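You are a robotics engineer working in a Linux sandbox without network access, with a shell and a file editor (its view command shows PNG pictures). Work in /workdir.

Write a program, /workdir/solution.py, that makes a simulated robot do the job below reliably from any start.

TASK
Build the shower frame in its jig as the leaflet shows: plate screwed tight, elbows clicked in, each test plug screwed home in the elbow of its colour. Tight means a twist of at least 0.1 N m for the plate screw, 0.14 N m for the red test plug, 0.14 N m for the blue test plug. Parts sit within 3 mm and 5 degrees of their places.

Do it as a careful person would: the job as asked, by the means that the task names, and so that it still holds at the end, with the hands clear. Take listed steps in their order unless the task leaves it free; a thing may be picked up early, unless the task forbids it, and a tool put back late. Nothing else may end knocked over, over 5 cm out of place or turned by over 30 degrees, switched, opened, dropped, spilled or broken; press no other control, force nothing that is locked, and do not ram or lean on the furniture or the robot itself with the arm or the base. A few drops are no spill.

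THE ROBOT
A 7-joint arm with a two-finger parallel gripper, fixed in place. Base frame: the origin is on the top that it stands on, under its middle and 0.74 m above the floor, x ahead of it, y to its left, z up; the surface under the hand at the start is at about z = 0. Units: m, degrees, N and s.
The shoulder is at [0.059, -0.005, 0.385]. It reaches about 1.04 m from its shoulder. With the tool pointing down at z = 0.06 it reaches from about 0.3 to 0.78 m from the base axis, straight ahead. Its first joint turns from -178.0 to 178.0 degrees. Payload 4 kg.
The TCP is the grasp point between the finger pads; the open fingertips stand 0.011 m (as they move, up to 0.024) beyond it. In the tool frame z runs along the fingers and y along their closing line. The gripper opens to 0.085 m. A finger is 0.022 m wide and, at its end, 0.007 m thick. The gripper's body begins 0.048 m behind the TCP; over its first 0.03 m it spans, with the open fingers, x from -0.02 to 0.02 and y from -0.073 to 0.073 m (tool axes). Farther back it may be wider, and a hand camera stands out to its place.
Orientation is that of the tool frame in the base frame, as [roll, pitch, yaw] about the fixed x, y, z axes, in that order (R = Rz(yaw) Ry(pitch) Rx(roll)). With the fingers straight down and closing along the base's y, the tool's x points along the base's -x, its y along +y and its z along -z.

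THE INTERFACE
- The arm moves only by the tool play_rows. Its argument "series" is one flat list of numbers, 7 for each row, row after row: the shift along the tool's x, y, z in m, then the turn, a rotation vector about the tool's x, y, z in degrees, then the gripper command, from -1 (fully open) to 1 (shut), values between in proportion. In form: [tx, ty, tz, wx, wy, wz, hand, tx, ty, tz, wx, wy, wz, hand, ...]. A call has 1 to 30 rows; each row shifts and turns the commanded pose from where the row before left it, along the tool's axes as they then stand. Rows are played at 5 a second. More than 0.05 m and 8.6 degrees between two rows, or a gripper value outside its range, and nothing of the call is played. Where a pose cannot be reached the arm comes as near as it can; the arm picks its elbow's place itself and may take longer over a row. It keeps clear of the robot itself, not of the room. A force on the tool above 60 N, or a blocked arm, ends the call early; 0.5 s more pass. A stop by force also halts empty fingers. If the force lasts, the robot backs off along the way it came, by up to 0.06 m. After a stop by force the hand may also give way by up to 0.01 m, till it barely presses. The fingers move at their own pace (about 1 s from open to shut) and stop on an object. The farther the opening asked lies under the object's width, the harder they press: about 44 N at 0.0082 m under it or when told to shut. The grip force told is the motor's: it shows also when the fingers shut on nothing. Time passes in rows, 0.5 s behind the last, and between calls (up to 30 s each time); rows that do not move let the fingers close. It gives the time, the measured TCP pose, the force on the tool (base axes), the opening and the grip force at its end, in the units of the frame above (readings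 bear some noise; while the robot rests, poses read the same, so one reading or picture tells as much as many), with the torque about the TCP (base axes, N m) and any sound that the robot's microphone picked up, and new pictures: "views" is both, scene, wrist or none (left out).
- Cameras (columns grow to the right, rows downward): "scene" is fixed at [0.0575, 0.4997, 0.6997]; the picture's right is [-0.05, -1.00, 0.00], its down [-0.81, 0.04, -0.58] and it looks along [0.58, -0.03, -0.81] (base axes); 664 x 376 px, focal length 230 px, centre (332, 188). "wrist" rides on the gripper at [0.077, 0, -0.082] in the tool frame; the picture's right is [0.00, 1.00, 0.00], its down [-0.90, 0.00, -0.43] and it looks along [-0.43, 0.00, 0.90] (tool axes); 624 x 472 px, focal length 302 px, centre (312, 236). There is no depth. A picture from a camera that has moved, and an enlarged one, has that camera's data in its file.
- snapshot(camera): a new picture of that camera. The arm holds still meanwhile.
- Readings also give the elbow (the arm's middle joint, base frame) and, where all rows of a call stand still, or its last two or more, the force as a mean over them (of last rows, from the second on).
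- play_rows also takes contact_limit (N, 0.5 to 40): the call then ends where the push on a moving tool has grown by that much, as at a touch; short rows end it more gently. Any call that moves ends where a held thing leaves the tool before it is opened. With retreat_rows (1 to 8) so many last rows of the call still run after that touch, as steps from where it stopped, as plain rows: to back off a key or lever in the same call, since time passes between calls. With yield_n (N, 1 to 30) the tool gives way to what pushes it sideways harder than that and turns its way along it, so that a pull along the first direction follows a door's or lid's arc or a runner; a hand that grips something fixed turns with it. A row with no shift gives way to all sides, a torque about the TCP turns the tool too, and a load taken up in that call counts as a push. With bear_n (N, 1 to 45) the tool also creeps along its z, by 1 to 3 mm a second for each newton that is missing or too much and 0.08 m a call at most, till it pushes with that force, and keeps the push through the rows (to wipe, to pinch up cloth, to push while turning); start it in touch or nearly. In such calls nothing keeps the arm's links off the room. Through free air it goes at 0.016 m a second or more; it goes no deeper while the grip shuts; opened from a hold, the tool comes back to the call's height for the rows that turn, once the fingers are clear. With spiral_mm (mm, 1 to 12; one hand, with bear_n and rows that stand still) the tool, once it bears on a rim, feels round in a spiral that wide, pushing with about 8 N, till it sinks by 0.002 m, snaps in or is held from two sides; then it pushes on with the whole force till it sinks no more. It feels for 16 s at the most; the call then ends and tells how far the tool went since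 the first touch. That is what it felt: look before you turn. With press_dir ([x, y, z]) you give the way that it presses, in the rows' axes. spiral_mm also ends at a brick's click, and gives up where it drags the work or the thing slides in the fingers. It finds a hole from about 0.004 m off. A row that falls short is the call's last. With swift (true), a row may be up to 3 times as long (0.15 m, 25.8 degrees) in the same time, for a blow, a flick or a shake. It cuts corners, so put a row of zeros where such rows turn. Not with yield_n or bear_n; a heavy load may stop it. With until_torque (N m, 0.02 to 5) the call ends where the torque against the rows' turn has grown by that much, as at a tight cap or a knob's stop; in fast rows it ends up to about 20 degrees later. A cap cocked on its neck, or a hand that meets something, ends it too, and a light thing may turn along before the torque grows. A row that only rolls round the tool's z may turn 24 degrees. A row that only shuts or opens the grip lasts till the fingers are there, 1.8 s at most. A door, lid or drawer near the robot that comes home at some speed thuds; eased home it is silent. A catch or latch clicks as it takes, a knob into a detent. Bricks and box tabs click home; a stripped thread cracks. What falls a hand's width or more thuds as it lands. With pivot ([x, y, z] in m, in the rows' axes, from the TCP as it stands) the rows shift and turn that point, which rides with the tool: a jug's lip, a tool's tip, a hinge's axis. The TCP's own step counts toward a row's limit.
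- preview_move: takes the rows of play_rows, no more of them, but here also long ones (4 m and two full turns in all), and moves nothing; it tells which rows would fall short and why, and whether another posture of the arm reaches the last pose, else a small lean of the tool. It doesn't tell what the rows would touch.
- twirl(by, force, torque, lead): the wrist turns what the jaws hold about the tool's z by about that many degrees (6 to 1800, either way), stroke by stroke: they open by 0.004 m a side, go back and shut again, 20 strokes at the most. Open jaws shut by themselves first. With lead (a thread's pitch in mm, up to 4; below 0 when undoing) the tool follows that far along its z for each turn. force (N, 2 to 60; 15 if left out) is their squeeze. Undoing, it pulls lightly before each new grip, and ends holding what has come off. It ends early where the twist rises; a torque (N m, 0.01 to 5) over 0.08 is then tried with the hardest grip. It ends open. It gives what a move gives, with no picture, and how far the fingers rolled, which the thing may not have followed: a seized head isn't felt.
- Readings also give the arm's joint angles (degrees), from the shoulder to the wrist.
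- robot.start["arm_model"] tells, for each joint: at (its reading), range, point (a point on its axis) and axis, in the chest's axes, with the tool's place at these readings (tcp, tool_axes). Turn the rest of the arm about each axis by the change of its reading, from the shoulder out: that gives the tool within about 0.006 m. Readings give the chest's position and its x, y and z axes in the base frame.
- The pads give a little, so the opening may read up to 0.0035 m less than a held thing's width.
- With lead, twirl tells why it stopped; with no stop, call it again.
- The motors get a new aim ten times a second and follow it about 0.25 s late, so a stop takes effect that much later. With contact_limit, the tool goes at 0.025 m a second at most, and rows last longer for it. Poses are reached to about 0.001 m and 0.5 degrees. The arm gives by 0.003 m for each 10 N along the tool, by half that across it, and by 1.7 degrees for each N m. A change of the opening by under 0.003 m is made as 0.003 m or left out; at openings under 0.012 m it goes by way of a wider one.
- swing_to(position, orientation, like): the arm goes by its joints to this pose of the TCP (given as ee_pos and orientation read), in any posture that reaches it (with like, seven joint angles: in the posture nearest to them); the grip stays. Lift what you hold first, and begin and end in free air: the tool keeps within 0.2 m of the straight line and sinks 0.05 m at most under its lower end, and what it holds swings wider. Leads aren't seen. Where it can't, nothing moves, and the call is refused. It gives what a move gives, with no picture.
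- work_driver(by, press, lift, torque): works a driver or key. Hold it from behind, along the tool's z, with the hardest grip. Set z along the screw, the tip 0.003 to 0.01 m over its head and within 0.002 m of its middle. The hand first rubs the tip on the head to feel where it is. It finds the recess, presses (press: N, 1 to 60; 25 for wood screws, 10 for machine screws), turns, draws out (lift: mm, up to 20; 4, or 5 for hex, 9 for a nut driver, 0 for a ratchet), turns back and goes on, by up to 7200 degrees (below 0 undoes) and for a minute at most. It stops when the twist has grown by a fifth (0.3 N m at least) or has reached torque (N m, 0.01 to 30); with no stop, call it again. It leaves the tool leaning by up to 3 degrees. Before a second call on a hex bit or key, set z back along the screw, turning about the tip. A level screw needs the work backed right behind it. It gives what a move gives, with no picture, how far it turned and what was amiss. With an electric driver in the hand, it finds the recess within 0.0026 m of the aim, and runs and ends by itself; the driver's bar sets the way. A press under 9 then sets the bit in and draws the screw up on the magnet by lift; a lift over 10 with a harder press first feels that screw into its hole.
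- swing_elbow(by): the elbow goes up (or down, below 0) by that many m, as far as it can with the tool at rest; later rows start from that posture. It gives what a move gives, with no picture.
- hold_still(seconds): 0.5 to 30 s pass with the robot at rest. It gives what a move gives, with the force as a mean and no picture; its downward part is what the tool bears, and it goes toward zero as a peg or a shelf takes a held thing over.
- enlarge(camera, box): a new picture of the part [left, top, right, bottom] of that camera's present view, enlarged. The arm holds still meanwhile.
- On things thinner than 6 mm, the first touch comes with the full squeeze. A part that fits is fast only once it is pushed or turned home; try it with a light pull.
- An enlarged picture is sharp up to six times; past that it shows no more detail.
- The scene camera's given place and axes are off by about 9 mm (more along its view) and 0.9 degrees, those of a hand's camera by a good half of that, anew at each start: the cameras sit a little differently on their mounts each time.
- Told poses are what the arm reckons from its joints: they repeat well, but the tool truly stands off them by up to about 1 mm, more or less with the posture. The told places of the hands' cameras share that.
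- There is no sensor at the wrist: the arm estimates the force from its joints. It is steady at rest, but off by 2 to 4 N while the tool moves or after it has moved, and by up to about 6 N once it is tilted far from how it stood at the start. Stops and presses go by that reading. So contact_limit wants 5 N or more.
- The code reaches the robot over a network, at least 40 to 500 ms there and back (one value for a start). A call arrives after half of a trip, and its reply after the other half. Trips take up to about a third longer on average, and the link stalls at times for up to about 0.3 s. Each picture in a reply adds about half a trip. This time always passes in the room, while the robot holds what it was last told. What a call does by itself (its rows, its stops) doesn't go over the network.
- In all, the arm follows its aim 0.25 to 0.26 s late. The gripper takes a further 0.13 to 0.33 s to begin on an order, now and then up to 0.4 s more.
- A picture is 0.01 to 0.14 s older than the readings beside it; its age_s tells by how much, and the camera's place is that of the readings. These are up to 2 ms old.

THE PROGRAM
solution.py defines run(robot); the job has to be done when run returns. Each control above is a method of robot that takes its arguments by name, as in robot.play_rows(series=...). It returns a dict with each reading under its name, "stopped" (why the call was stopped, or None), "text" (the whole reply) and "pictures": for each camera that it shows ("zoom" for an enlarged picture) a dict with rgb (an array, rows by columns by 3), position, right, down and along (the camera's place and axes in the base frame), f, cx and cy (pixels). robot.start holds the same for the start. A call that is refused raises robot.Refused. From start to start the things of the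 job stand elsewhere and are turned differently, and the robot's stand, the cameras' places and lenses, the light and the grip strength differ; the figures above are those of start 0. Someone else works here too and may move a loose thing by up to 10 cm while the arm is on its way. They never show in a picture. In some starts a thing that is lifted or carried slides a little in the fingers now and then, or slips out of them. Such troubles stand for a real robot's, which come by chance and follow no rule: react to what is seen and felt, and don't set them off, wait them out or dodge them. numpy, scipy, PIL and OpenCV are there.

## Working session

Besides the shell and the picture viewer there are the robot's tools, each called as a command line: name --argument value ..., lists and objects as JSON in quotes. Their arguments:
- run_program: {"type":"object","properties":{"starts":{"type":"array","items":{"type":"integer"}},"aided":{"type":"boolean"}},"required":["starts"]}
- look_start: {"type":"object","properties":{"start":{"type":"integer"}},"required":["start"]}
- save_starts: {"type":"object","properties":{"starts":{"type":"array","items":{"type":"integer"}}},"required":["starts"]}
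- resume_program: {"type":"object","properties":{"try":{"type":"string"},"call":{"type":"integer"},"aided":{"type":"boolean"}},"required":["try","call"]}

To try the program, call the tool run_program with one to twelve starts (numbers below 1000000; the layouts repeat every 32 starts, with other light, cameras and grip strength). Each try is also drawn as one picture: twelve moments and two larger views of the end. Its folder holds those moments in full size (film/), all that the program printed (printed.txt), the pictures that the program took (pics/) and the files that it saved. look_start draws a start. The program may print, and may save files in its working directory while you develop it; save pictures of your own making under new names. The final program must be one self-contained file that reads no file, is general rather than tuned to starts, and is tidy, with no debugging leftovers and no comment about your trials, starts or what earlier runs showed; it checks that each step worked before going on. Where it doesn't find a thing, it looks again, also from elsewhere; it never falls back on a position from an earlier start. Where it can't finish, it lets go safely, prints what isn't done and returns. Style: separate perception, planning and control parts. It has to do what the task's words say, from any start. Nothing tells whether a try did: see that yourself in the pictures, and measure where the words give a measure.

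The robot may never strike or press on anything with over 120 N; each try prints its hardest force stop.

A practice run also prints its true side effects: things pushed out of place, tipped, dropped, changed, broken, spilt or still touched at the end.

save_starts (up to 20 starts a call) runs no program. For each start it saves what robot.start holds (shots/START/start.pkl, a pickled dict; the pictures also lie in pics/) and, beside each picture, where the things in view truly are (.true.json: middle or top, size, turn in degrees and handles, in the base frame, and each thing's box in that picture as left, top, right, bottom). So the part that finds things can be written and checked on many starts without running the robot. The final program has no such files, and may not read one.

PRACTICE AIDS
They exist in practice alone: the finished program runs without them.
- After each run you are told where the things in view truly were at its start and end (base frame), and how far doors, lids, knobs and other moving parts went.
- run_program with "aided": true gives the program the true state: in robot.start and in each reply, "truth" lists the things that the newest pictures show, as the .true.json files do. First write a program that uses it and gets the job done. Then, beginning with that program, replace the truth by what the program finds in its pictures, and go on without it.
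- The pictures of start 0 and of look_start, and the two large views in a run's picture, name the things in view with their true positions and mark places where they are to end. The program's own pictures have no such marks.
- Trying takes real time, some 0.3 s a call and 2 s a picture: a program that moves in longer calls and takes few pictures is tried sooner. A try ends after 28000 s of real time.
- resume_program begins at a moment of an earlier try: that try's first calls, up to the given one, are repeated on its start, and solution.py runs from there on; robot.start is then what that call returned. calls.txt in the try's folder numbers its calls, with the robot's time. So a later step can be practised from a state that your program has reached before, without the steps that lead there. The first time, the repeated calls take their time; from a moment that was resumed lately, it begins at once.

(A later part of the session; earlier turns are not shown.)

```bash
cd /workdir && cat src/60_skills.py
```

```text
# =============================================================================
# Skills: looking, finding, picking up and putting down
# =============================================================================

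def count_near(points, point):
    """How many of some points stand for the same small thing as a given one."""
    return sum(np.linalg.norm(other - point) < 8 * MM for other in points)


class Looker:
    """Takes the hand about by free ways and keeps the scene up to date."""

    def __init__(self, robot):
        self.arm, self.camera, self.scene = Arm(robot), Camera(), Scene()
        self.reach = Reach(robot.start)
        self.planner = Planner(self.reach, self.scene)
        self.first_picture = robot.start["pictures"]["wrist"]
        self.load, self.overview, self.specks, self.blanks, self.doubts = None, [], [], [], []

    def travel(self, goal):
        """Takes the hand to a pose by a free way."""
        arm, step = self.arm, 0.03 if self.load else 0.042
        for _ in range(6):
            up, hops, down = self.planner.route(arm.aim, arm.joints, goal, arm.opening, self.load)
            if gap(up[0], up[-1])[0] > self.planner.NO_CLIMB:
                arm.follow(paced(up, step))
                self.check_load()
                continue
            there = all(self.hop(joints) for joints in hops)
            if there and np.any(np.greater(gap(down[0], goal), (0.01 * MM, 0.01))):
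                there = arm.follow(paced(down, step), rest=2)
            self.check_load()
            if there:
                return arm.trust_readings()
        raise Trouble(f"the arm didn't get through: {arm.stopped or 'it fell short'}")

    def hop(self, joints):
        """Swings the arm into a posture or, if that is refused, takes the tool along the same way by rows."""
        arm, reach = self.arm, self.reach
        try:
            return arm.swing(reach.pose_of(joints), joints)
        except arm.robot.Refused:
            return arm.follow(paced([arm.aim, *reach.sweep(arm.joints, joints)[1:]], 0.03), rest=2)

    def visit(self, spots):
        """Takes the open hand to the first of some poses to which there is a free way."""
        self.arm.grip(FULL_OPENING)
        for spot in itertools.islice(spots, 8):
            with contextlib.suppress(NoWay):
                return self.travel(spot)
        raise NoWay("found no place to look from")

    def check_load(self):
        if self.load and self.arm.opening < self.load.width - min(4 * MM, self.load.width / 2):
            thing, hold, _ = self.load
            thing.pose, self.load = self.arm.pose @ hold, None
            thing.pose[2, 3], thing.lost = self.scene.level, True
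            raise Trouble(f"the {thing.name} has left the fingers")

    def look(self, point=None, radius=None):
        """A view from where the hand is, enlarged round a point if a radius is given."""
        state = self.arm.pose, self.arm.opening, self.camera, self.load
        box = radius and View(self.first_picture, *state).box_round(point + np.vstack([np.eye(3), -np.eye(3)]) * radius)
        return View(self.arm.picture(box), *state)

    def look_at(self, thing):
        """A view that is enlarged if the thing is small."""
        return self.look() if thing.size > 0.06 else self.look(thing.middle, thing.size / 2 + 8 * MM)

    def look_down_at(self, point, distance, radius=None):
        """A view from about straight over a point."""
        self.visit(self.planner.viewpoints(point, distance, self.arm.aim, self.camera.mount))
        return self.look(point, radius)

    def sweep(self, azimuths, roll, leans):
        for azimuth, lean in zip(azimuths, itertools.cycle(leans)):
            self.travel(self.reach.polar(0.36, azimuth, 0.36, roll, (lean, -10)))
            self.overview.append(self.look())

    def overlook(self):
        """Sweeps the camera over the whole bench, there and back."""
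        scene, self.overview = self.scene, []
        self.arm.grip(FULL_OPENING)
        self.sweep((80, 50, 20, -10), 90, (18, 0))
        jig = scene.jig.pose
        if jig is None:
            matches = scene.chart(self.overview).match(scene.jig.pattern, scene.jig.yaws, scene.vacant, 1)
            jig = matches[0][1] if matches else np.eye(4)
        ahead = heading(jig[:3, 0])
        self.sweep(np.arange(-40, ahead - 71, -30), 90, (0,))
        self.sweep(np.linspace(ahead - 75, min(ahead + 78, 85), 6), -90, (-18, -18, 0, -18, -8, -8))
        return self.overview

    def survey(self):
        """Calibrates the camera and finds the jig and the kit."""
        arm, scene = self.arm, self.scene
        arm.move(shift(z=max(0, 0.36 - arm.pose[2, 3])) @ arm.pose)
        self.overlook()
        scene.level = self.camera.calibrate(self.overview)
        chart = scene.chart(self.overview)
        if not scene.search(chart, scene.jig):
            raise Trouble("can't find the jig")
        for thing in scene.things:
            if thing.pattern and thing.pose is None:
                scene.search(chart, thing)
        self.specks = scene.specks(chart)[:8]
        if all(stud.pose is not None for stud in scene.studs):
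            scene.studs.sort(key=lambda stud: stud.pose[:3, 3] @ scene.jig.pose[:3, 1])

    def views_round(self, point, distance, count=3, apart=15, radius=None, taken=()):
        """Views of a spot from a few sides, which lie so many degrees apart and from those already taken."""
        views, mount = [], self.camera.mount
        self.arm.grip(FULL_OPENING)
        for spot in self.planner.viewpoints(point, distance, self.arm.aim, mount):
            eye = (spot @ mount)[:3, 3]
            if all(angle_between(eye - point, view.pose[:3, 3] - point) > apart for view in [*taken, *views]):
                with contextlib.suppress(NoWay):
                    self.travel(spot)
                    views.append(self.look(point, radius))
            if len(views) == count:
                break
        if not views:
            raise NoWay("found no place to look from")
        return views

    def hunt(self, thing):
        """Finds a thing that isn't where it was, or whose place isn't known."""
        last, near = thing.pose, None if thing.pose is None else thing.middle
        thing.pose = None
        try:
            found = self.hunt_screw(thing, near) if thing in self.scene.screws else self.hunt_part(thing, near, last)
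        finally:
            thing.lost = thing.pose is None
            thing.pose = last if thing.lost else thing.pose
        if not found:
            raise Trouble(f"can't find the {thing.name}")

    def look_round(self, thing):
        """Sees whether the loose things near one still lie where they did, and finds those that don't."""
        others = [other for other in self.scene.loose_near(thing, 0.2) if not other.lost]
        view = self.look_down_at(thing.middle, 0.33) if others else None
        for other in others:
            found = fit(other.shape, other.pose, [view], (3 * MM, 3 * MM, 0, 0, 0, 2), self.scene.bodies(other))
            if found.count > 50 and found.support < 0.7 * other.sure:
                with contextlib.suppress(Trouble):
                    self.hunt(other)

    def hunt_part(self, thing, near, last):
        """Looks round a point and then all over the bench: for the thing on its foot, and else on any side."""
        scene = self.scene
        for centre, span in [(near, 0.25)] * (near is not None) + [(scene.jig.pose[:3, 3], 0.7)]:
            views = self.views_round(centre, 0.36, 4) if centre is near else self.overlook()
            if scene.search(scene.chart(views, centre[:2], (span + 0.1, span + 0.1)), thing, 0.68 * (thing.colours is not None)):
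                return True
            if centre is near and scene.search_from(views, thing, [last], 0.72):
                return True
            if thing.colours is not None:
                spot = scene.guess(views, thing, centre[:2], span)
                views = self.views_round(spot, 0.19 + 0.45 * thing.size, 5, 28)
                if scene.search_anyhow(views, thing, spot[:2], 0.06 + 0.6 * thing.size):
                    return True
        return False

    def screw_places(self, near):
        """Points at which a screw may lie: round the point where it was, then all over the bench."""
        scene = self.scene

        def fresh(views, counts, *area):
            points = []
            for height, count in zip(LEDGES, counts):
                specks = scene.specks(scene.chart(views, *area, height=height))
                points += [point for point in specks if not count_near(self.blanks, point)][:count]
            return points

        if near is not None:
            yield scene.ground(near + 0.2 * EZ)
            points = fresh(self.views_round(near, 0.27), (6, 5, 3), near[:2], (0.2, 0.2))
            yield from sorted(points, key=lambda point: np.linalg.norm((point - near)[:2]))
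        while self.specks:
            yield self.specks.pop(0)
        yield from fresh(self.overlook(), (8, 3, 2))

    def check_place(self, screw, point):
        """Takes a close look at a point, and from two more sides at what seems to be a screw. Tells how well one shows."""
        with contextlib.suppress(NoWay):
            if self.scene.bears(point[None])[0]:
                view = self.look_down_at(point, 0.17, 0.025)
                if self.scene.search_screw(screw, point, [view]):
                    return self.refit(screw, self.views_round(screw.middle, 0.17, 2, 20, 0.025, [view]), 2, 1.5, tilt=8)
        return 0

    def hunt_screw(self, screw, near):
        """Takes the first screw that shows plainly; if none does, the best of the doubtful ones that is least tried."""
        doubtful = []
        for point in self.screw_places(near):
            merit = self.check_place(screw, point)
            if merit > 0.55:
                return True
            if merit > screw.sure:
                doubtful.append((merit - 0.2 * count_near(self.doubts, screw.middle), len(doubtful), screw.pose))
            else:
                self.blanks.append(point)
            screw.pose = None
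        if doubtful:
            screw.pose = max(doubtful)[2]
            self.doubts.append(screw.middle)
        return bool(doubtful)

    def refit(self, thing, views, reach, height=1.0, frame=None, tilt=0.0):
        """Corrects a thing's pose, which may be off by reach and height millimetres. Tells how well it showed; 0 if not."""
        others = self.scene.bodies(thing, self.load and self.load.thing)
        slack = (reach * MM, reach * MM, height * MM, tilt, tilt, min(15, np.degrees(2 * reach * MM / thing.size)))
        found = fit(thing.shape, thing.pose, views, slack, others, shift(*thing.middle) if frame is None else frame)
        if found.support > thing.sure and found.count > 30:
            thing.pose = found.pose
            return found.merit
        return 0

    def sight(self, thing, tool):
        """Views a thing from near, if it can be done with the hand turned like the given tool pose."""
        distance, mount = 0.15 + 0.5 * thing.size, self.camera.mount
        spots = [shift(*(thing.middle - apply(tool, mount[:3, 3] + scale * distance * turn(EY, -22)[:3, 2]))) @ tool
                 for scale in (1, 1.15, 0.9, 1.4)]
        self.visit(spot for spot in itertools.chain(spots, self.planner.viewpoints(thing.middle, distance, tool, mount))
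                   if self.planner.effort(spot) < 2.5 and self.planner.clearance(spot, FULL_OPENING) > 0.015
                   and not (thing in self.scene.screws and self.scene.hides(thing.middle, apply(spot, mount[:3, 3]), thing)))
        return self.look_at(thing)


class Handler(Looker):
    """Picks things up and sets them down."""

    def fetch(self, thing, grasps, seats, **how):
        """Takes a thing up for one of the seats, by way of free bench if it lies badly. Returns that seat's number."""
        planner, screw = self.planner, thing in self.scene.screws
        for moved in range(4):
            if thing.pose is None or thing.lost:
                self.hunt(thing)
            self.look_round(thing)
            if planner.choose(thing, grasps, seats, 3 if screw and not moved else np.inf):
                break
            way = planner.way_to_turn(thing, grasps[0], seats[0][:3, 3]) if screw else planner.way_to_clear(thing)
            if way:
                self.relocate(thing, *way, **how)
            else:
                self.make_room(thing)
        return self.pick(thing, grasps, seats, **how)

    def relocate(self, thing, grasps, spots, **how):
        self.set_down(spots[self.pick(thing, grasps, spots, **how)])

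    def make_room(self, thing):
        """Takes away a loose part that hems a thing in, or else drags the thing into the open."""
        scene = self.scene
        for other in scene.loose_near(thing, 0.05):
            way = other not in (scene.stand, scene.driver) and not other.lost and self.planner.way_to_clear(other)
            if way:
                self.relocate(other, *way)
                return self.hunt(other)
        self.drag(thing)

    def drag(self, thing):
        """Slides a hemmed-in part into the open under the tips of the shut fingers, if it still lies there."""
        arm, thing.lost = self.arm, True
        if self.refit(thing, self.views_round(thing.middle, 0.17 + 0.45 * thing.size, 2, 25), 6, 1.5):
            tool, slide = self.planner.way_to_drag(thing)
            arm.grip(0)
            self.travel(shift(z=0.03) @ tool)
            if not arm.move(shift(z=-6 * MM) @ tool, 0.002, contact_limit=6):
                arm.move(slide @ arm.aim, 0.003, bear_n=8, press_dir=(-tool[2, :3]).tolist())
                arm.aim, thing.pose = arm.pose, slide @ thing.pose
            arm.move(shift(z=0.035) @ arm.aim, 0.01)

    def approach(self, thing, grasps, seats):
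        """Brings the open fingers over a thing, looking as they go. Returns the grasp, the seat and the way left."""
        def plan():
            choice = self.planner.choose(thing, grasps, seats)
            if choice is None:
                thing.lost = thing in self.scene.screws
                raise Trouble(f"found no way to take the {thing.name}")
            return choice

        for _ in range(3):
            if thing.pose is None or thing.lost:
                self.hunt(thing)
            tilt = 4.0 * (thing not in self.scene.screws and thing.size < 0.1 and angle_between(thing.pose[:3, 2], EZ) > 5)
            thing.lost = not self.refit(thing, [self.sight(thing, plan()[0].on(thing))], 8, 1.5, tilt=tilt)
            if thing.lost:
                continue
            grasp, seat, opening = plan()
            tool, body = grasp.on(thing), apply(thing.pose, thing.shape.probes)
            near = body[np.linalg.norm(body - tool[:3, 3], axis=1) < 0.12]
            rise = (near[:, 2].max() + 0.012 - apply(tool, hand_shape(round(opening, 3)).probes)[:, 2].min()) * way_out(tool)
            self.arm.grip(opening)
            self.planner.failed.append(tool)
            self.travel(shift(*rise) @ tool)
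            view = self.look_at(thing)
            thing.lost = not (self.refit(thing, [view], 3, tilt=tilt) or self.scene.hides(thing.middle, view.pose[:3, 3], thing))
            if not thing.lost:
                return grasp, seat, rise
        raise Trouble(f"the {thing.name} isn't where it was seen")

    def pick(self, thing, grasps, seats, feel=False, height=0.012):
        """Takes a thing up so that it can go on one of the seats. Returns that seat's number.

        With feel, the fingertips go down till they touch what the thing lies on.
        """
        arm = self.arm
        grasp, seat, rise = self.approach(thing, grasps, seats)
        tool = grasp.on(thing)
        arm.settle(shift(*rise) @ tool)
        if arm.move(shift(z=4 * MM * feel) @ tool, 0.005, contact_limit=9) and feel:
            arm.move(shift(z=-3 * MM) @ tool, 0.0015, contact_limit=6)
            thing.pose[2, 3] += np.clip((arm.pose - tool)[2, 3], -1.5 * MM, 1.5 * MM)
        if (arm.pose - tool)[2, 3] > 3 * MM:
            raise Trouble(f"the fingers met something on their way down to the {thing.name}")
        self.lift(thing, grasp, height)
        self.planner.failed.pop()
        self.blanks = []
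        return [other is seat for other in seats].index(True)

    def lift(self, thing, grasp, height):
        """Shuts the fingers on a thing, raises it a little and sees how it sits."""
        arm = self.arm
        arm.grip(0)
        tumbled = thing not in self.scene.screws and angle_between(thing.pose[:3, 2], EZ) > 15
        wider = 2 * MM + 3 * MM * tumbled + 0.035 * abs(grasp.askew[1, 2])
        if not (3 * MM < arm.opening if grasp.rough else -4 * MM < arm.opening - grasp.width < wider):
            thing.lost = tumbled or thing in self.scene.screws
            raise Trouble(f"the fingers closed to {arm.opening / MM:.0f} mm on the {thing.name}")
        width = 6 * MM if grasp.rough else min(arm.opening, grasp.width)
        self.load = Load(thing, grasp.askew @ inv(arm.pose) @ thing.pose, width)
        arm.move(shift(z=height) @ arm.aim, 0.008, rest=1)
        if not grasp.rough:
            self.weigh_up(self.look_at_load())

    def look_at_load(self):
        self.check_load()
        self.load.thing.pose = self.arm.pose @ self.load.hold
        return self.look_at(self.load.thing)

    def weigh_up(self, view):
        """Sees how the load sits in the fingers, where it may have slid."""
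        thing, hold, width = self.load
        pads = view.tool @ shift(z=fingertip(view.opening) - min(0.01, width / 3))

        def settled(pose, slide, sag):
            return fit(thing.shape, pose, [view], (slide, 1.5 * MM, slide, 1.5, sag, 1.5), frame=pads)

        found = settled(view.tool @ hold, MM, 1.5)
        slid = settled(settled(view.tool @ hold, 2.5 * MM if thing.size < 0.03 else 14 * MM, 10).pose, MM, 1.5)
        found = slid if slid.support > found.support + (0.15 if thing.size < 0.03 else 0.03) else found
        if found.support < thing.sure:
            raise Trouble(f"can't make out the {thing.name} in the fingers")
        self.load = Load(thing, inv(view.tool) @ found.pose, width)

    def straighten(self, tip):
        """Takes a round load to hang along the fingers, its tip where it was seen, if it nearly does."""
        hold = self.load.hold
        if angle_between(hold[:3, 2], -EZ) < 4:
            straight = tool_down((0, 0, 0), heading(hold[:3, 0]))
            self.load = self.load._replace(hold=shift(*(apply(hold, tip) - apply(straight, tip))) @ straight)

    def line_up(self, seat, height, guides, peeks=()):
        """Brings the load to a height over seat(), which follows the guides as they are seen again."""
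        views = []
        for peek in peeks:
            spots = [shift(*np.multiply(peek, scale)) @ shift(z=height) @ seat() @ inv(self.load.hold)
                     for scale in (1, 0.7, 0.4)]
            for spot in [spot for spot in spots if self.planner.is_free([spot, spot], 0.015, self.arm.opening, self.load)][:1]:
                self.travel(spot)
                views.append(self.look())
        self.travel(shift(z=height) @ seat() @ inv(self.load.hold))
        views.append(self.look_at_load())
        self.weigh_up(views[-1])
        for guide in guides:
            self.refit(guide, views, 2, frame=seat() if len(guides) == 1 else None)

    def lower(self, seat, entry, offsets, force=10, above=1.5 * MM, beyond=2.5 * MM):
        """Sets the load on its seat, slowly from the entry height on. Returns the seat as it was felt.

        Where the load is pushed aside on its way it follows that push; where it meets a rim it tries beside it.
        """
        arm, offsets, followed = self.arm, list(offsets), 0
        place = seat @ shift(*(np.array(offsets.pop(0)) * MM))
        while True:
            tool = place @ inv(self.load.hold)
            arm.settle(shift(z=entry) @ tool)
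            arm.move(shift(z=-beyond) @ tool, 0.002, contact_limit=force)
            self.check_load()
            left = arm.pose @ self.load.hold - place
            if left[2, 3] < above:
                return place
            if np.hypot(*left[:2, 3]) > 0.9 * MM and followed < 3:
                place, followed = shift(*(1.3 * left[:2, 3])) @ place, followed + 1
            elif offsets:
                place = seat @ shift(*(np.array(offsets.pop(0)) * MM))
            else:
                raise Trouble(f"the {self.load.thing.name} stays {left[2, 3] / MM:.0f} mm over its seat")

    def let_go(self, spare=4 * MM, rise=0.05):
        """Opens the fingers and rises clear of the load."""
        arm, (thing, hold, _) = self.arm, self.load
        thing.pose, self.load = arm.pose @ hold, None
        arm.grip(min(FULL_OPENING, max(arm.opening + 2 * spare + 2 * MM, 13 * MM)))
        arm.move(shift(*rise * way_out(arm.aim)) @ arm.aim, 0.02, rest=1)

    def put_aside(self):
        """Sets the load down on free bench or, if there is no way there, on what lies under it."""
        thing, hold, width = self.load
        thing.pose = self.arm.pose @ hold
        for spot in self.planner.places_to_release(thing, Grasp(inv(hold), width, (), 0)):
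            with contextlib.suppress(NoWay):
                return self.set_down(spot)
        self.sink()
        self.planner.failed.append(thing.pose @ inv(hold))

    def set_down(self, spot):
        self.travel(shift(z=0.02) @ spot @ inv(self.load.hold))
        self.sink()

    def sink(self):
        """Lowers the load till it touches, and lets it go."""
        arm, (thing, hold, _) = self.arm, self.load
        height = apply(arm.aim @ hold, thing.shape.probes)[:, 2].min() - self.scene.level
        arm.move(shift(z=-height - 4 * MM) @ arm.aim, 0.003, contact_limit=7)
        self.check_load()
        self.let_go()
        thing.lost = thing not in self.scene.screws

    def press_down(self, tool, opening, height, done):
        """Comes down from a height and presses with the fingertips, harder and harder till done() is true."""
        arm = self.arm
        arm.grip(opening)
        self.travel(shift(z=height) @ tool)
        arm.settle(shift(z=height - 2 * MM) @ tool)
        if not arm.move(shift(z=-5 * MM) @ tool, 0.002, contact_limit=6):
            for force in (25, 35, 45):
                if not done():
                    arm.bear(force)
            if not done():
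                arm.move(shift(z=-2.5 * MM) @ arm.aim, 0.001, rest=2)
            arm.bear(2)
        arm.move(shift(z=0.03 + height) @ arm.aim, 0.01)
        return done()
```

```bash
cd /workdir && cat src/70_job.py
```

```text
# =============================================================================
# The job, in the leaflet's order
# =============================================================================

SCREW_TWIST, PLUG_TWIST = 0.1, 0.3
SCREW_OPENING = 15 * MM


def either_way(pose):
    return [pose, pose @ turn(EZ, 180)]


def round_about(*radii):
    """Offsets at which to try for a hole: the middle, and then rings round it."""
    return [(0, 0)] + [(radius * np.cos(angle), radius * np.sin(angle)) for ring, radius in enumerate(radii)
                       for angle in np.linspace(0, 2 * np.pi, 5 + 3 * ring)[:-1] + ring]


class Builder(Handler):
    """The steps of the job. Each starts with an empty hand and may be begun anew after a Trouble."""

    def install(self, thing, grasps, seats, guides, height, entry, tries, peeks=(), snug=None, above=1.5 * MM):
        """Takes a part to one of its seats() and sees that it sits there."""
        number = self.fetch(thing, grasps, seats())
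        self.line_up(lambda: seats()[number], height, guides, peeks)
        place = self.lower(seats()[number], entry, tries, above=above)
        if snug is not None:
            self.arm.move(shift(*snug) @ place @ inv(self.load.hold), 0.002)
        self.let_go()
        thing.pose = place
        if not self.sits(thing):
            raise Trouble(f"the {thing.name} doesn't sit in its place")

    def sits(self, thing):
        """Whether a part is seen level and at its height, close to where it should be."""
        place = thing.pose
        thing.lost = not self.refit(thing, self.views_round(thing.middle, 0.15 + 0.5 * thing.size, 2, 25), 4, 3, tilt=1.5)
        off = apply(thing.pose, thing.shape.probes) - apply(place, thing.shape.probes)
        thing.lost |= off[:, 2].max() > 5.5 * MM or np.hypot(*off.mean(0)[:2]) > 4 * MM
        if not thing.lost:
            thing.pose = flat(*thing.pose[:2, 3], place[2, 3], heading(thing.pose[:3, 0]))
        return not thing.lost

    def fit_stud(self, stud, side):
        jig = self.scene.jig
        self.install(stud, stud_grasps(), lambda: either_way(jig.pose @ shift(0, side * 135 * MM, 15 * MM)),
                     [jig], 0.04, 0.022, round_about(1.5), [jig.pose[:3, 1] * -side * 0.065 + (0, 0, 0.015)],
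                     snug=jig.pose[:3, :3] @ (1.6, 1.6, 0) * MM, above=3 * MM)

    def fit_noggin(self, noggin, side):
        scene = self.scene

        def seats():
            ends = []
            for stud in scene.studs:
                far = np.sign(stud.pose[:3, 0] @ scene.jig.pose[:3, 0])
                ends.append(apply(stud.pose, (far * side * 60 * MM, 0, 31 * MM)))
            return either_way(flat(*np.mean(ends, axis=0), heading(ends[1] - ends[0])))

        tries = [(x, 0) for x in (0, 0.6, -0.6, 1.2, -1.2, 1.8, -1.8)]
        peeks = [scene.jig.pose[:3, 1] * s * 0.09 + (0, 0, 0.03) for s in SIDES]
        self.install(noggin, noggin_grasps(), seats, scene.studs, 0.045, 0.035, tries, peeks, above=7 * MM)

    def plate_seat(self):
        scene = self.scene
        return min(either_way(scene.drilled_noggin.pose @ shift(z=32 * MM)),
                   key=lambda pose: pose[:3, 0] @ scene.jig.pose[:3, 1])

    def fit_plate(self):
        scene = self.scene
        self.install(scene.plate, plate_grasps(), lambda: [self.plate_seat()], [scene.drilled_noggin], 0.02, 0.005,
                     [(0, 0)], [scene.jig.pose[:3, 0] * -0.06 + (0, 0, 0.03)], above=3.5 * MM)

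    def plate_error(self):
        """Looks at the plate on its noggin. Returns how far it lies off its seat, and by what angle."""
        plate = self.scene.plate
        plate.pose = flat(*plate.pose[:2, 3], self.plate_seat()[2, 3], heading(plate.pose[:3, 0]))
        views = [self.look_down_at(plate.middle, 0.22)]
        if not (self.refit(plate, views, 4, 0) or self.refit(plate, self.views_round(plate.middle, 0.25), 9, 0)):
            self.hunt(plate)
        self.refit(self.scene.drilled_noggin, views, 2, 0)
        return gap(plate.pose, self.plate_seat())

    def square_plate(self):
        """Sees that the loose plate lies square over its holes; if it doesn't, slides it there."""
        arm, plate = self.arm, self.scene.plate
        for tries in range(4):
            distance, angle = self.plate_error()
            seat = self.plate_seat()
            if distance < 1.3 * MM and angle < 0.7 or tries == 3:
                break
            if distance > 0.02 or angle > 25 or angle_between(plate.pose[:3, 2], EZ) > 3:
                self.fit_plate()
                continue
            grasp = min(pinches([(0, 0, 3, 0, 0)], 52), key=lambda grasp: self.reach.strain(seat @ grasp.tool))
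            tool = flat(*plate.pose[:2, 3], seat[2, 3], heading(plate.pose[:3, 0])) @ grasp.tool
            arm.grip(66 * MM)
            self.travel(shift(z=0.03) @ tool)
            arm.settle(shift(z=0.02) @ tool)
            if arm.move(tool, 0.004, contact_limit=8):
                arm.grip(0)
                arm.move(seat @ grasp.tool, 0.001, rest=1)
                arm.grip(66 * MM)
                plate.pose = seat
            arm.move(shift(z=0.04) @ arm.aim, 0.015)
        if distance > 2.5 * MM or angle > 2:
            raise Trouble("the mixer plate lies askew")

    def stand_screw(self, screw):
        """Takes a lying screw slantwise and lets it down into a hole of the stand."""
        stand = self.scene.stand

        def seats():
            return [stand.pose @ flat(x * MM, 0, 28 * MM, yaw) for x in (-22, 22) for yaw in range(0, 360, 15)]

        if stand.pose is None or not self.refit(stand, [self.look_down_at(stand.middle, 0.18)], 4):
            self.hunt(stand)
        number = self.fetch(screw, slanted_screw_grasps(), seats(), feel=True)
        self.line_up(lambda: seats()[number], 8 * MM, [stand])
        seat = seats()[number]
        tips = apply(seat @ inv(self.load.hold), hand_shape(0.011).probes)[:, 2].min() - stand.pose[2, 3] - 15 * MM
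        self.lower(shift(z=-tips) @ seat, 6 * MM + tips, round_about(1.6, 3), 6, 2.5 * MM)
        self.let_go(3 * MM)
        screw.pose = flat(*seat[:2, 3], stand.pose[2, 3] + 23 * MM, 0)

    def insert_screw(self, screw, side):
        """Takes a screw by way of the stand and lets it down through the plate into its insert."""
        for each in self.scene.screws:
            if each.pose is None or each is screw and screw.lost:
                self.hunt(each)
        if angle_between(screw.pose[:3, 2], EZ) > 30:
            self.stand_screw(screw)
        self.square_plate()
        mouth = self.plate_seat() @ shift(side * 25 * MM)
        found = fit(bore_shape(), mouth, [self.look_down_at(mouth[:3, 3], 0.15, 0.01)], (2 * MM, 2 * MM, 0, 0, 0, 0))
        if found.support < 0.4:
            raise Trouble("the insert doesn't show through the plate's hole")
        seat = found.pose @ shift(z=9 * MM)
        for spin in (0, 30, -30, 60, -60, 90):
            screw.pose = flat(*screw.pose[:3, 3], heading(mouth[:3, 0]) + spin)
            if self.planner.choose(screw, upright_screw_grasps(), [seat]):
                break
        else:
            self.drag(screw)
            raise Trouble(f"the {screw.name} stood where the fingers don't get round it")
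        self.pick(screw, upright_screw_grasps(), [seat], height=0.014)
        self.line_up(lambda: seat, 0.016, [])
        self.straighten((0, 0, -0.016))
        self.lower(seat, 0.014, round_about(1.4, 2.6), 6, 2.5 * MM)
        self.let_go(2 * MM, 0.016)
        screw.pose = seat
        if not self.refit(screw, [self.look_at(screw)], 1.5, 3):
            screw.lost = True
            raise Trouble(f"the {screw.name} doesn't stand in its insert")

    def hover_over(self, thing, opening, height, roll):
        """Brings the fingers over the axis of a screw or plug, turned back by roll for a stroke."""
        self.arm.grip(opening)
        self.travel(tool_down(thing.pose[:3, 3] + height * EZ, self.reach.azimuth(thing.pose[:3, 3]) + roll))

    def reach_round(self, screw, roll):
        """Lowers the open fingers round a screw's head till they touch the plate. Returns the hand's yaw and height."""
        arm, tips = self.arm, fingertip(SCREW_OPENING)
        self.hover_over(screw, SCREW_OPENING, 0.04, roll)
        if not self.refit(screw, [self.look_at(screw)], 2, 3):
            raise Trouble(f"the {screw.name} doesn't show in its insert")
        yaw, plate = heading(arm.aim[:3, 0]), self.plate_seat()[2, 3] + 3 * MM
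        arm.settle(tool_down((*screw.pose[:2, 3], screw.pose[2, 3] + 6 * MM + tips), yaw))
        arm.move(tool_down((*screw.pose[:2, 3], plate - 4 * MM + tips), yaw), 0.0015, contact_limit=6)
        if abs(arm.pose[2, 3] - tips - plate) > 2 * MM:
            raise Trouble(f"the fingers don't get down round the {screw.name}")
        return yaw, arm.pose[2, 3]

    def turn_screw(self, screw, tight):
        """Turns a screw by its head till that is just over the plate, or else on till the pads slide round it."""
        arm, (yaw, touch) = self.arm, self.reach_round(screw, 110)
        plate, before, stuck = touch - fingertip(SCREW_OPENING), None, 0

        def stroke(degrees, rate, clear, **options):
            arm.move(tool_down((*screw.pose[:2, 3], touch + clear), yaw), 0.002, rest=1)
            arm.trust_readings()
            arm.grip(0)
            through = arm.roll(degrees, rate, **options)
            held = arm.opening > 9 * MM
            if not held:
                arm.move(shift(z=4 * MM) @ arm.aim, 0.002)
            arm.grip(SCREW_OPENING)
            arm.roll(-((yaw - heading(arm.aim[:3, 0]) + 30) % 360 - 30), rest=1)
            return held, through

        for _ in range(24):
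            left = screw.pose[2, 3] - plate
            if left < 1.3 * MM and not tight:
                return arm.move(shift(z=0.04) @ arm.aim, 0.01)
            degrees = 225 if left > 1.3 * MM else 135
            clear = max(left - 2.5 * MM, 0.25 * MM + min(degrees / 330 * MM, max(left, 0)))
            held, _ = stroke(degrees, 22.5 if left > 1.3 * MM else 15, 0.2 * MM if stuck else clear)
            view = self.look_at(screw)
            if not (self.refit(screw, [view], 0.4, 2) or self.refit(screw, [view], 1.5, 1)):
                raise Trouble(f"the {screw.name} doesn't show in its insert")
            still = before is not None and looks_the_same(before, view, apply(screw.pose, (0, 0, 4 * MM)), 2.8 * MM)
            before, stuck = view, stuck + held if still else 0
            if stuck == 2:
                break
        if stuck < 2 or screw.pose[2, 3] - plate > 1.5 * MM:
            raise Trouble(f"the {screw.name} doesn't go home")
        felt = 0
        for _ in range(8):
            stroke(24, 3, 0)
            felt += stroke(20, 4, 0.2 * MM, until_torque=SCREW_TWIST) == (True, False)
            if felt == 2:
                return arm.move(shift(z=0.04) @ arm.aim, 0.01)
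        raise Trouble(f"the {screw.name} is home, but its twist wasn't felt")

    def slacken(self, screw):
        """Undoes a screw by a third of a turn."""
        arm, (yaw, touch) = self.arm, self.reach_round(screw, -20)
        arm.move(tool_down((*screw.pose[:2, 3], touch + 0.3 * MM), yaw), 0.002, rest=1)
        arm.grip(0)
        arm.roll(-120, 10)
        arm.grip(SCREW_OPENING)
        arm.move(shift(z=0.04) @ arm.aim, 0.01)

    def clamp_plate(self, screw):
        """Squares the plate and tightens a screw on it. If the plate creeps round meanwhile, does that again."""
        for tries in range(3):
            if tries:
                self.slacken(screw)
            self.square_plate()
            self.turn_screw(screw, True)
            if self.plate_error()[1] < 1:
                return

    def elbow_seat(self, colour):
        scene = self.scene
        ring = apply(scene.plate.pose, ((75 if colour == "blue" else -75) * MM, 0, 3 * MM))
        clip = min(apply(scene.clip_noggin.pose, [(s * 75 * MM, 0, 0) for s in SIDES]),
                   key=lambda point: np.linalg.norm(point - ring))
        return flat(*ring, heading(clip - ring))

    def lay_elbow(self, colour):
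        """Lays an elbow with its foot in the ring of its colour and its pipe in the clip."""
        scene = self.scene
        views = self.views_round(apply(self.elbow_seat(colour), (0.05, 0, 0)), 0.24, 2)
        for guide in (scene.plate, scene.clip_noggin):
            if not self.refit(guide, views, 4, 0):
                raise Trouble(f"the {guide.name} doesn't show in its place")
        self.install(scene.elbows[colour], elbow_grasps(), lambda: [shift(z=MM) @ self.elbow_seat(colour)], [],
                     0.03, 0.014, round_about(1.2))

    def click_in(self, colour):
        """Presses on an elbow's socket, or beside it if the plug is in it, till it snaps."""
        arm, elbow = self.arm, self.scene.elbows[colour]
        spot, opening, height = (0, 0, 40 * MM), 19 * MM, 0.012
        if self.scene.plugs[colour].riding:
            spot, opening, height = (36 * MM, 0, 23 * MM), 0, 0.07
        yaw = heading(elbow.pose[:3, 0]) + 180 if opening == 0 else self.reach.azimuth(elbow.pose[:3, 3])
        arm.heard = []
        return self.press_down(tool_down(apply(elbow.pose, spot) + fingertip(opening) * EZ, yaw), opening, height,
                               lambda: "snap" in arm.heard)

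    def fit_elbow(self, colour):
        self.lay_elbow(colour)
        if not self.click_in(colour):
            raise Trouble(f"the {colour} elbow didn't click")

    def set_plug(self, colour):
        """Stands a plug in the thread of its elbow."""
        scene, plug, elbow = self.scene, self.scene.plugs[colour], self.scene.elbows[colour]
        if not self.refit(elbow, [self.look_down_at(elbow.pose[:3, 3] + 0.03 * EZ, 0.19)], 3, 0):
            raise Trouble(f"the {elbow.name} doesn't show in its place")
        seats = [flat(*elbow.pose[:2, 3], elbow.pose[2, 3] + 33 * MM, yaw) for yaw in range(0, 360, 30)]
        seat = seats[self.fetch(plug, plug_grasps(), seats)]
        self.line_up(lambda: seat, 0.02, [])
        self.lower(shift(z=2.5 * MM) @ seat, 9 * MM, round_about(1.2, 2.4), 6, 2.5 * MM, 0)
        self.let_go()
        plug.pose = seat
        plug.lost = not self.refit(plug, [self.look_at(plug)], 1.5, 3)
        if plug.lost:
            raise Trouble(f"the {plug.name} doesn't stand in its elbow")

    def find_plug(self, colour):
        """Sees how a plug stands in its elbow, whichever way it is turned."""
        plug, elbow = self.scene.plugs[colour], self.scene.elbows[colour]
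        views = self.views_round(elbow.pose[:3, 3] + 0.05 * EZ, 0.19, 2)
        found = max((fit(plug.shape, shift(z=30 * MM) @ elbow.pose @ turn(EZ, spin), views, (2 * MM, 2 * MM, 3 * MM, 0, 0, 14),
                         self.scene.bodies(plug)) for spin in plug.spins), key=lambda found: found.merit)
        if found.merit < plug.sure:
            raise Trouble(f"the {plug.name} doesn't show in its elbow")
        plug.pose = flat(*found.pose[:3, 3], heading(found.pose[:3, 0]))

    def tighten_plug(self, colour):
        """Turns a plug with the fingers loose round its wing, like a spanner, till the wing pries them apart."""
        arm, plug, elbow = self.arm, self.scene.plugs[colour], self.scene.elbows[colour]
        out, tight, opening = self.reach.azimuth(plug.pose[:3, 3]), False, 13.5 * MM

        def pries():
            arm.roll(-6)
            for _ in range(8):
                arm.roll(2.5, rest=1)
                if arm.opening > opening + 2.2 * MM:
                    return True
            return False

        for _ in range(16):
            self.secure(colour)
            self.hover_over(plug, opening, 0.07, 50 + wrap(heading(plug.pose[:3, 0]) - out - 50, 180))
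            if not self.refit(plug, [self.look_at(plug)], 1.5, 1.5):
                self.find_plug(colour)
                continue
            left = plug.pose[2, 3] - elbow.pose[2, 3] - 27.5 * MM
            if tight and left < 2 * MM:
                return
            yaw = heading(arm.aim[:3, 0]) + wrap(heading(plug.pose[:3, 0]) - heading(arm.aim[:3, 0]), 180)
            tool = tool_down(plug.pose[:3, 3] + (20 * MM + fingertip(opening)) * EZ, yaw)
            arm.settle(shift(z=0.02) @ tool)
            if not arm.move(tool, 0.005, contact_limit=6):
                arm.move(shift(z=0.025) @ arm.aim, 0.01)
                self.find_plug(colour)
                continue
            through = arm.roll(min(190, wrap(yaw - out) + 130), 6.5 if left < 1.8 * MM else 15, until_torque=PLUG_TWIST)
            tight = (not through or arm.opening > opening + 1.5 * MM) and pries()
            turned = max(0, (yaw - heading(arm.pose[:3, 0]) + 20) % 360 - 30 - 6 * tight)
            arm.roll(-10 - 6 * tight)
            arm.grip(2 * opening)
            arm.move(shift(z=0.025) @ arm.aim, 0.01)
            plug.pose = plug.pose @ turn(EZ, -turned) @ shift(z=-turned / 360 * 1.8 * MM)
        raise Trouble(f"the {plug.name} doesn't go home")

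    def secure(self, colour):
        """Clicks an elbow in again, with its plug, if it was heard to pop out."""
        plug, elbow = self.scene.plugs[colour], self.scene.elbows[colour]
        plug.riding |= [sound for sound in self.arm.heard if sound in ("pop", "snap")][-1:] == ["pop"]
        if plug.riding and not (self.sits(elbow) and self.click_in(colour)):
            self.fit_elbow(colour)
        plug.riding = False

    def inspect(self):
        """Measures the finished frame against the jig."""
        scene = self.scene
        places = [(scene.studs[0], 0, -135, 15, 0), (scene.studs[1], 0, 135, 15, 0),
                  (scene.drilled_noggin, 60, 0, 46, 90), (scene.clip_noggin, -60, 0, 46, 90), (scene.plate, 60, 0, 78, 90),
                  (scene.elbows["red"], 60, 75, 81, 0), (scene.elbows["blue"], 60, -75, 81, 0)]
        self.arm.grip(FULL_OPENING)
        views = self.views_round(apply(scene.jig.pose, (0, 0, 0.06)), 0.33)
        self.refit(scene.jig, views, 1.5, 0)
        for thing, x, y, z, yaw in places:
            thing.pose[2, 3] = scene.jig.pose[2, 3] + z * MM
            seen = self.refit(thing, views, 4, 0) > 0
            distance, angle = min((gap(thing.pose, place) for place in either_way(scene.jig.pose @ flat(x * MM, y * MM, z * MM, yaw))),
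                                  key=lambda both: both[1])
            if not seen or distance > 3 * MM or angle > 5:
                print(f"the {thing.name} isn't seen in its place" + f": {distance / MM:.1f} mm, {angle:.1f} degrees off" * seen)

    def steps(self):
        scene, partial = self.scene, functools.partial
        return [("survey of the bench", self.survey),
                *[(f"{name} stud in the jig", lambda i=i: self.fit_stud(scene.studs[i], SIDES[i]))
                  for i, name in enumerate(("right", "left"))],
                ("drilled noggin on the studs", partial(self.fit_noggin, scene.drilled_noggin, 1)),
                ("clip noggin on the studs", partial(self.fit_noggin, scene.clip_noggin, -1)),
                ("mixer plate on the drilled noggin", self.fit_plate),
                *[(f"{screw.name} in its insert", partial(self.insert_screw, screw, side))
                  for screw, side in zip(scene.screws, SIDES)],
                *[(f"{screw.name} run down", partial(self.turn_screw, screw, False)) for screw in scene.screws],
                ("mixer plate square and first plate screw tight", partial(self.clamp_plate, scene.screws[0])),
                ("second plate screw tight", partial(self.turn_screw, scene.screws[1], True)),
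                *[(f"{colour} elbow clicked in", partial(self.fit_elbow, colour)) for colour in COLOURS],
                *[step for colour in COLOURS for step in (
                    (f"{colour} test plug in its elbow", partial(self.set_plug, colour)),
                    (f"{colour} test plug tight", partial(self.tighten_plug, colour)))],
                ("inspection of the frame", self.inspect)]

    def free_hand(self):
        """Puts down what the fingers hold, or else lets go and rises a little."""
        arm = self.arm
        if self.load:
            self.put_aside()
        elif arm.pose[2, 3] < 0.17:
            arm.grip(min(FULL_OPENING, max(arm.opening + 5 * MM, 15 * MM)))
            arm.move(shift(*0.04 * way_out(arm.aim)) @ arm.aim, 0.01)

    def withdraw(self):
        self.free_hand()
        self.arm.grip(FULL_OPENING)
        self.travel(self.reach.polar(0.36, self.reach.azimuth(self.arm.aim[:3, 3]), 0.33))

    def attempt(self, name, step):
        """Tries a step a few times. Tells whether it worked."""
        for tries in range(7):
            try:
                if tries:
                    self.free_hand()
                step()
                return True
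            except (Trouble, self.arm.robot.Refused) as trouble:
                print(f"{name}: {trouble}")
        return False


def run(robot):
    builder = Builder(robot)
    steps = builder.steps()
    while steps and builder.attempt(*steps[0]):
        steps.pop(0)
    builder.attempt("hand clear", builder.withdraw)
    print("not done: " + "; ".join(name for name, _ in steps) if steps else "the shower frame is built")
```

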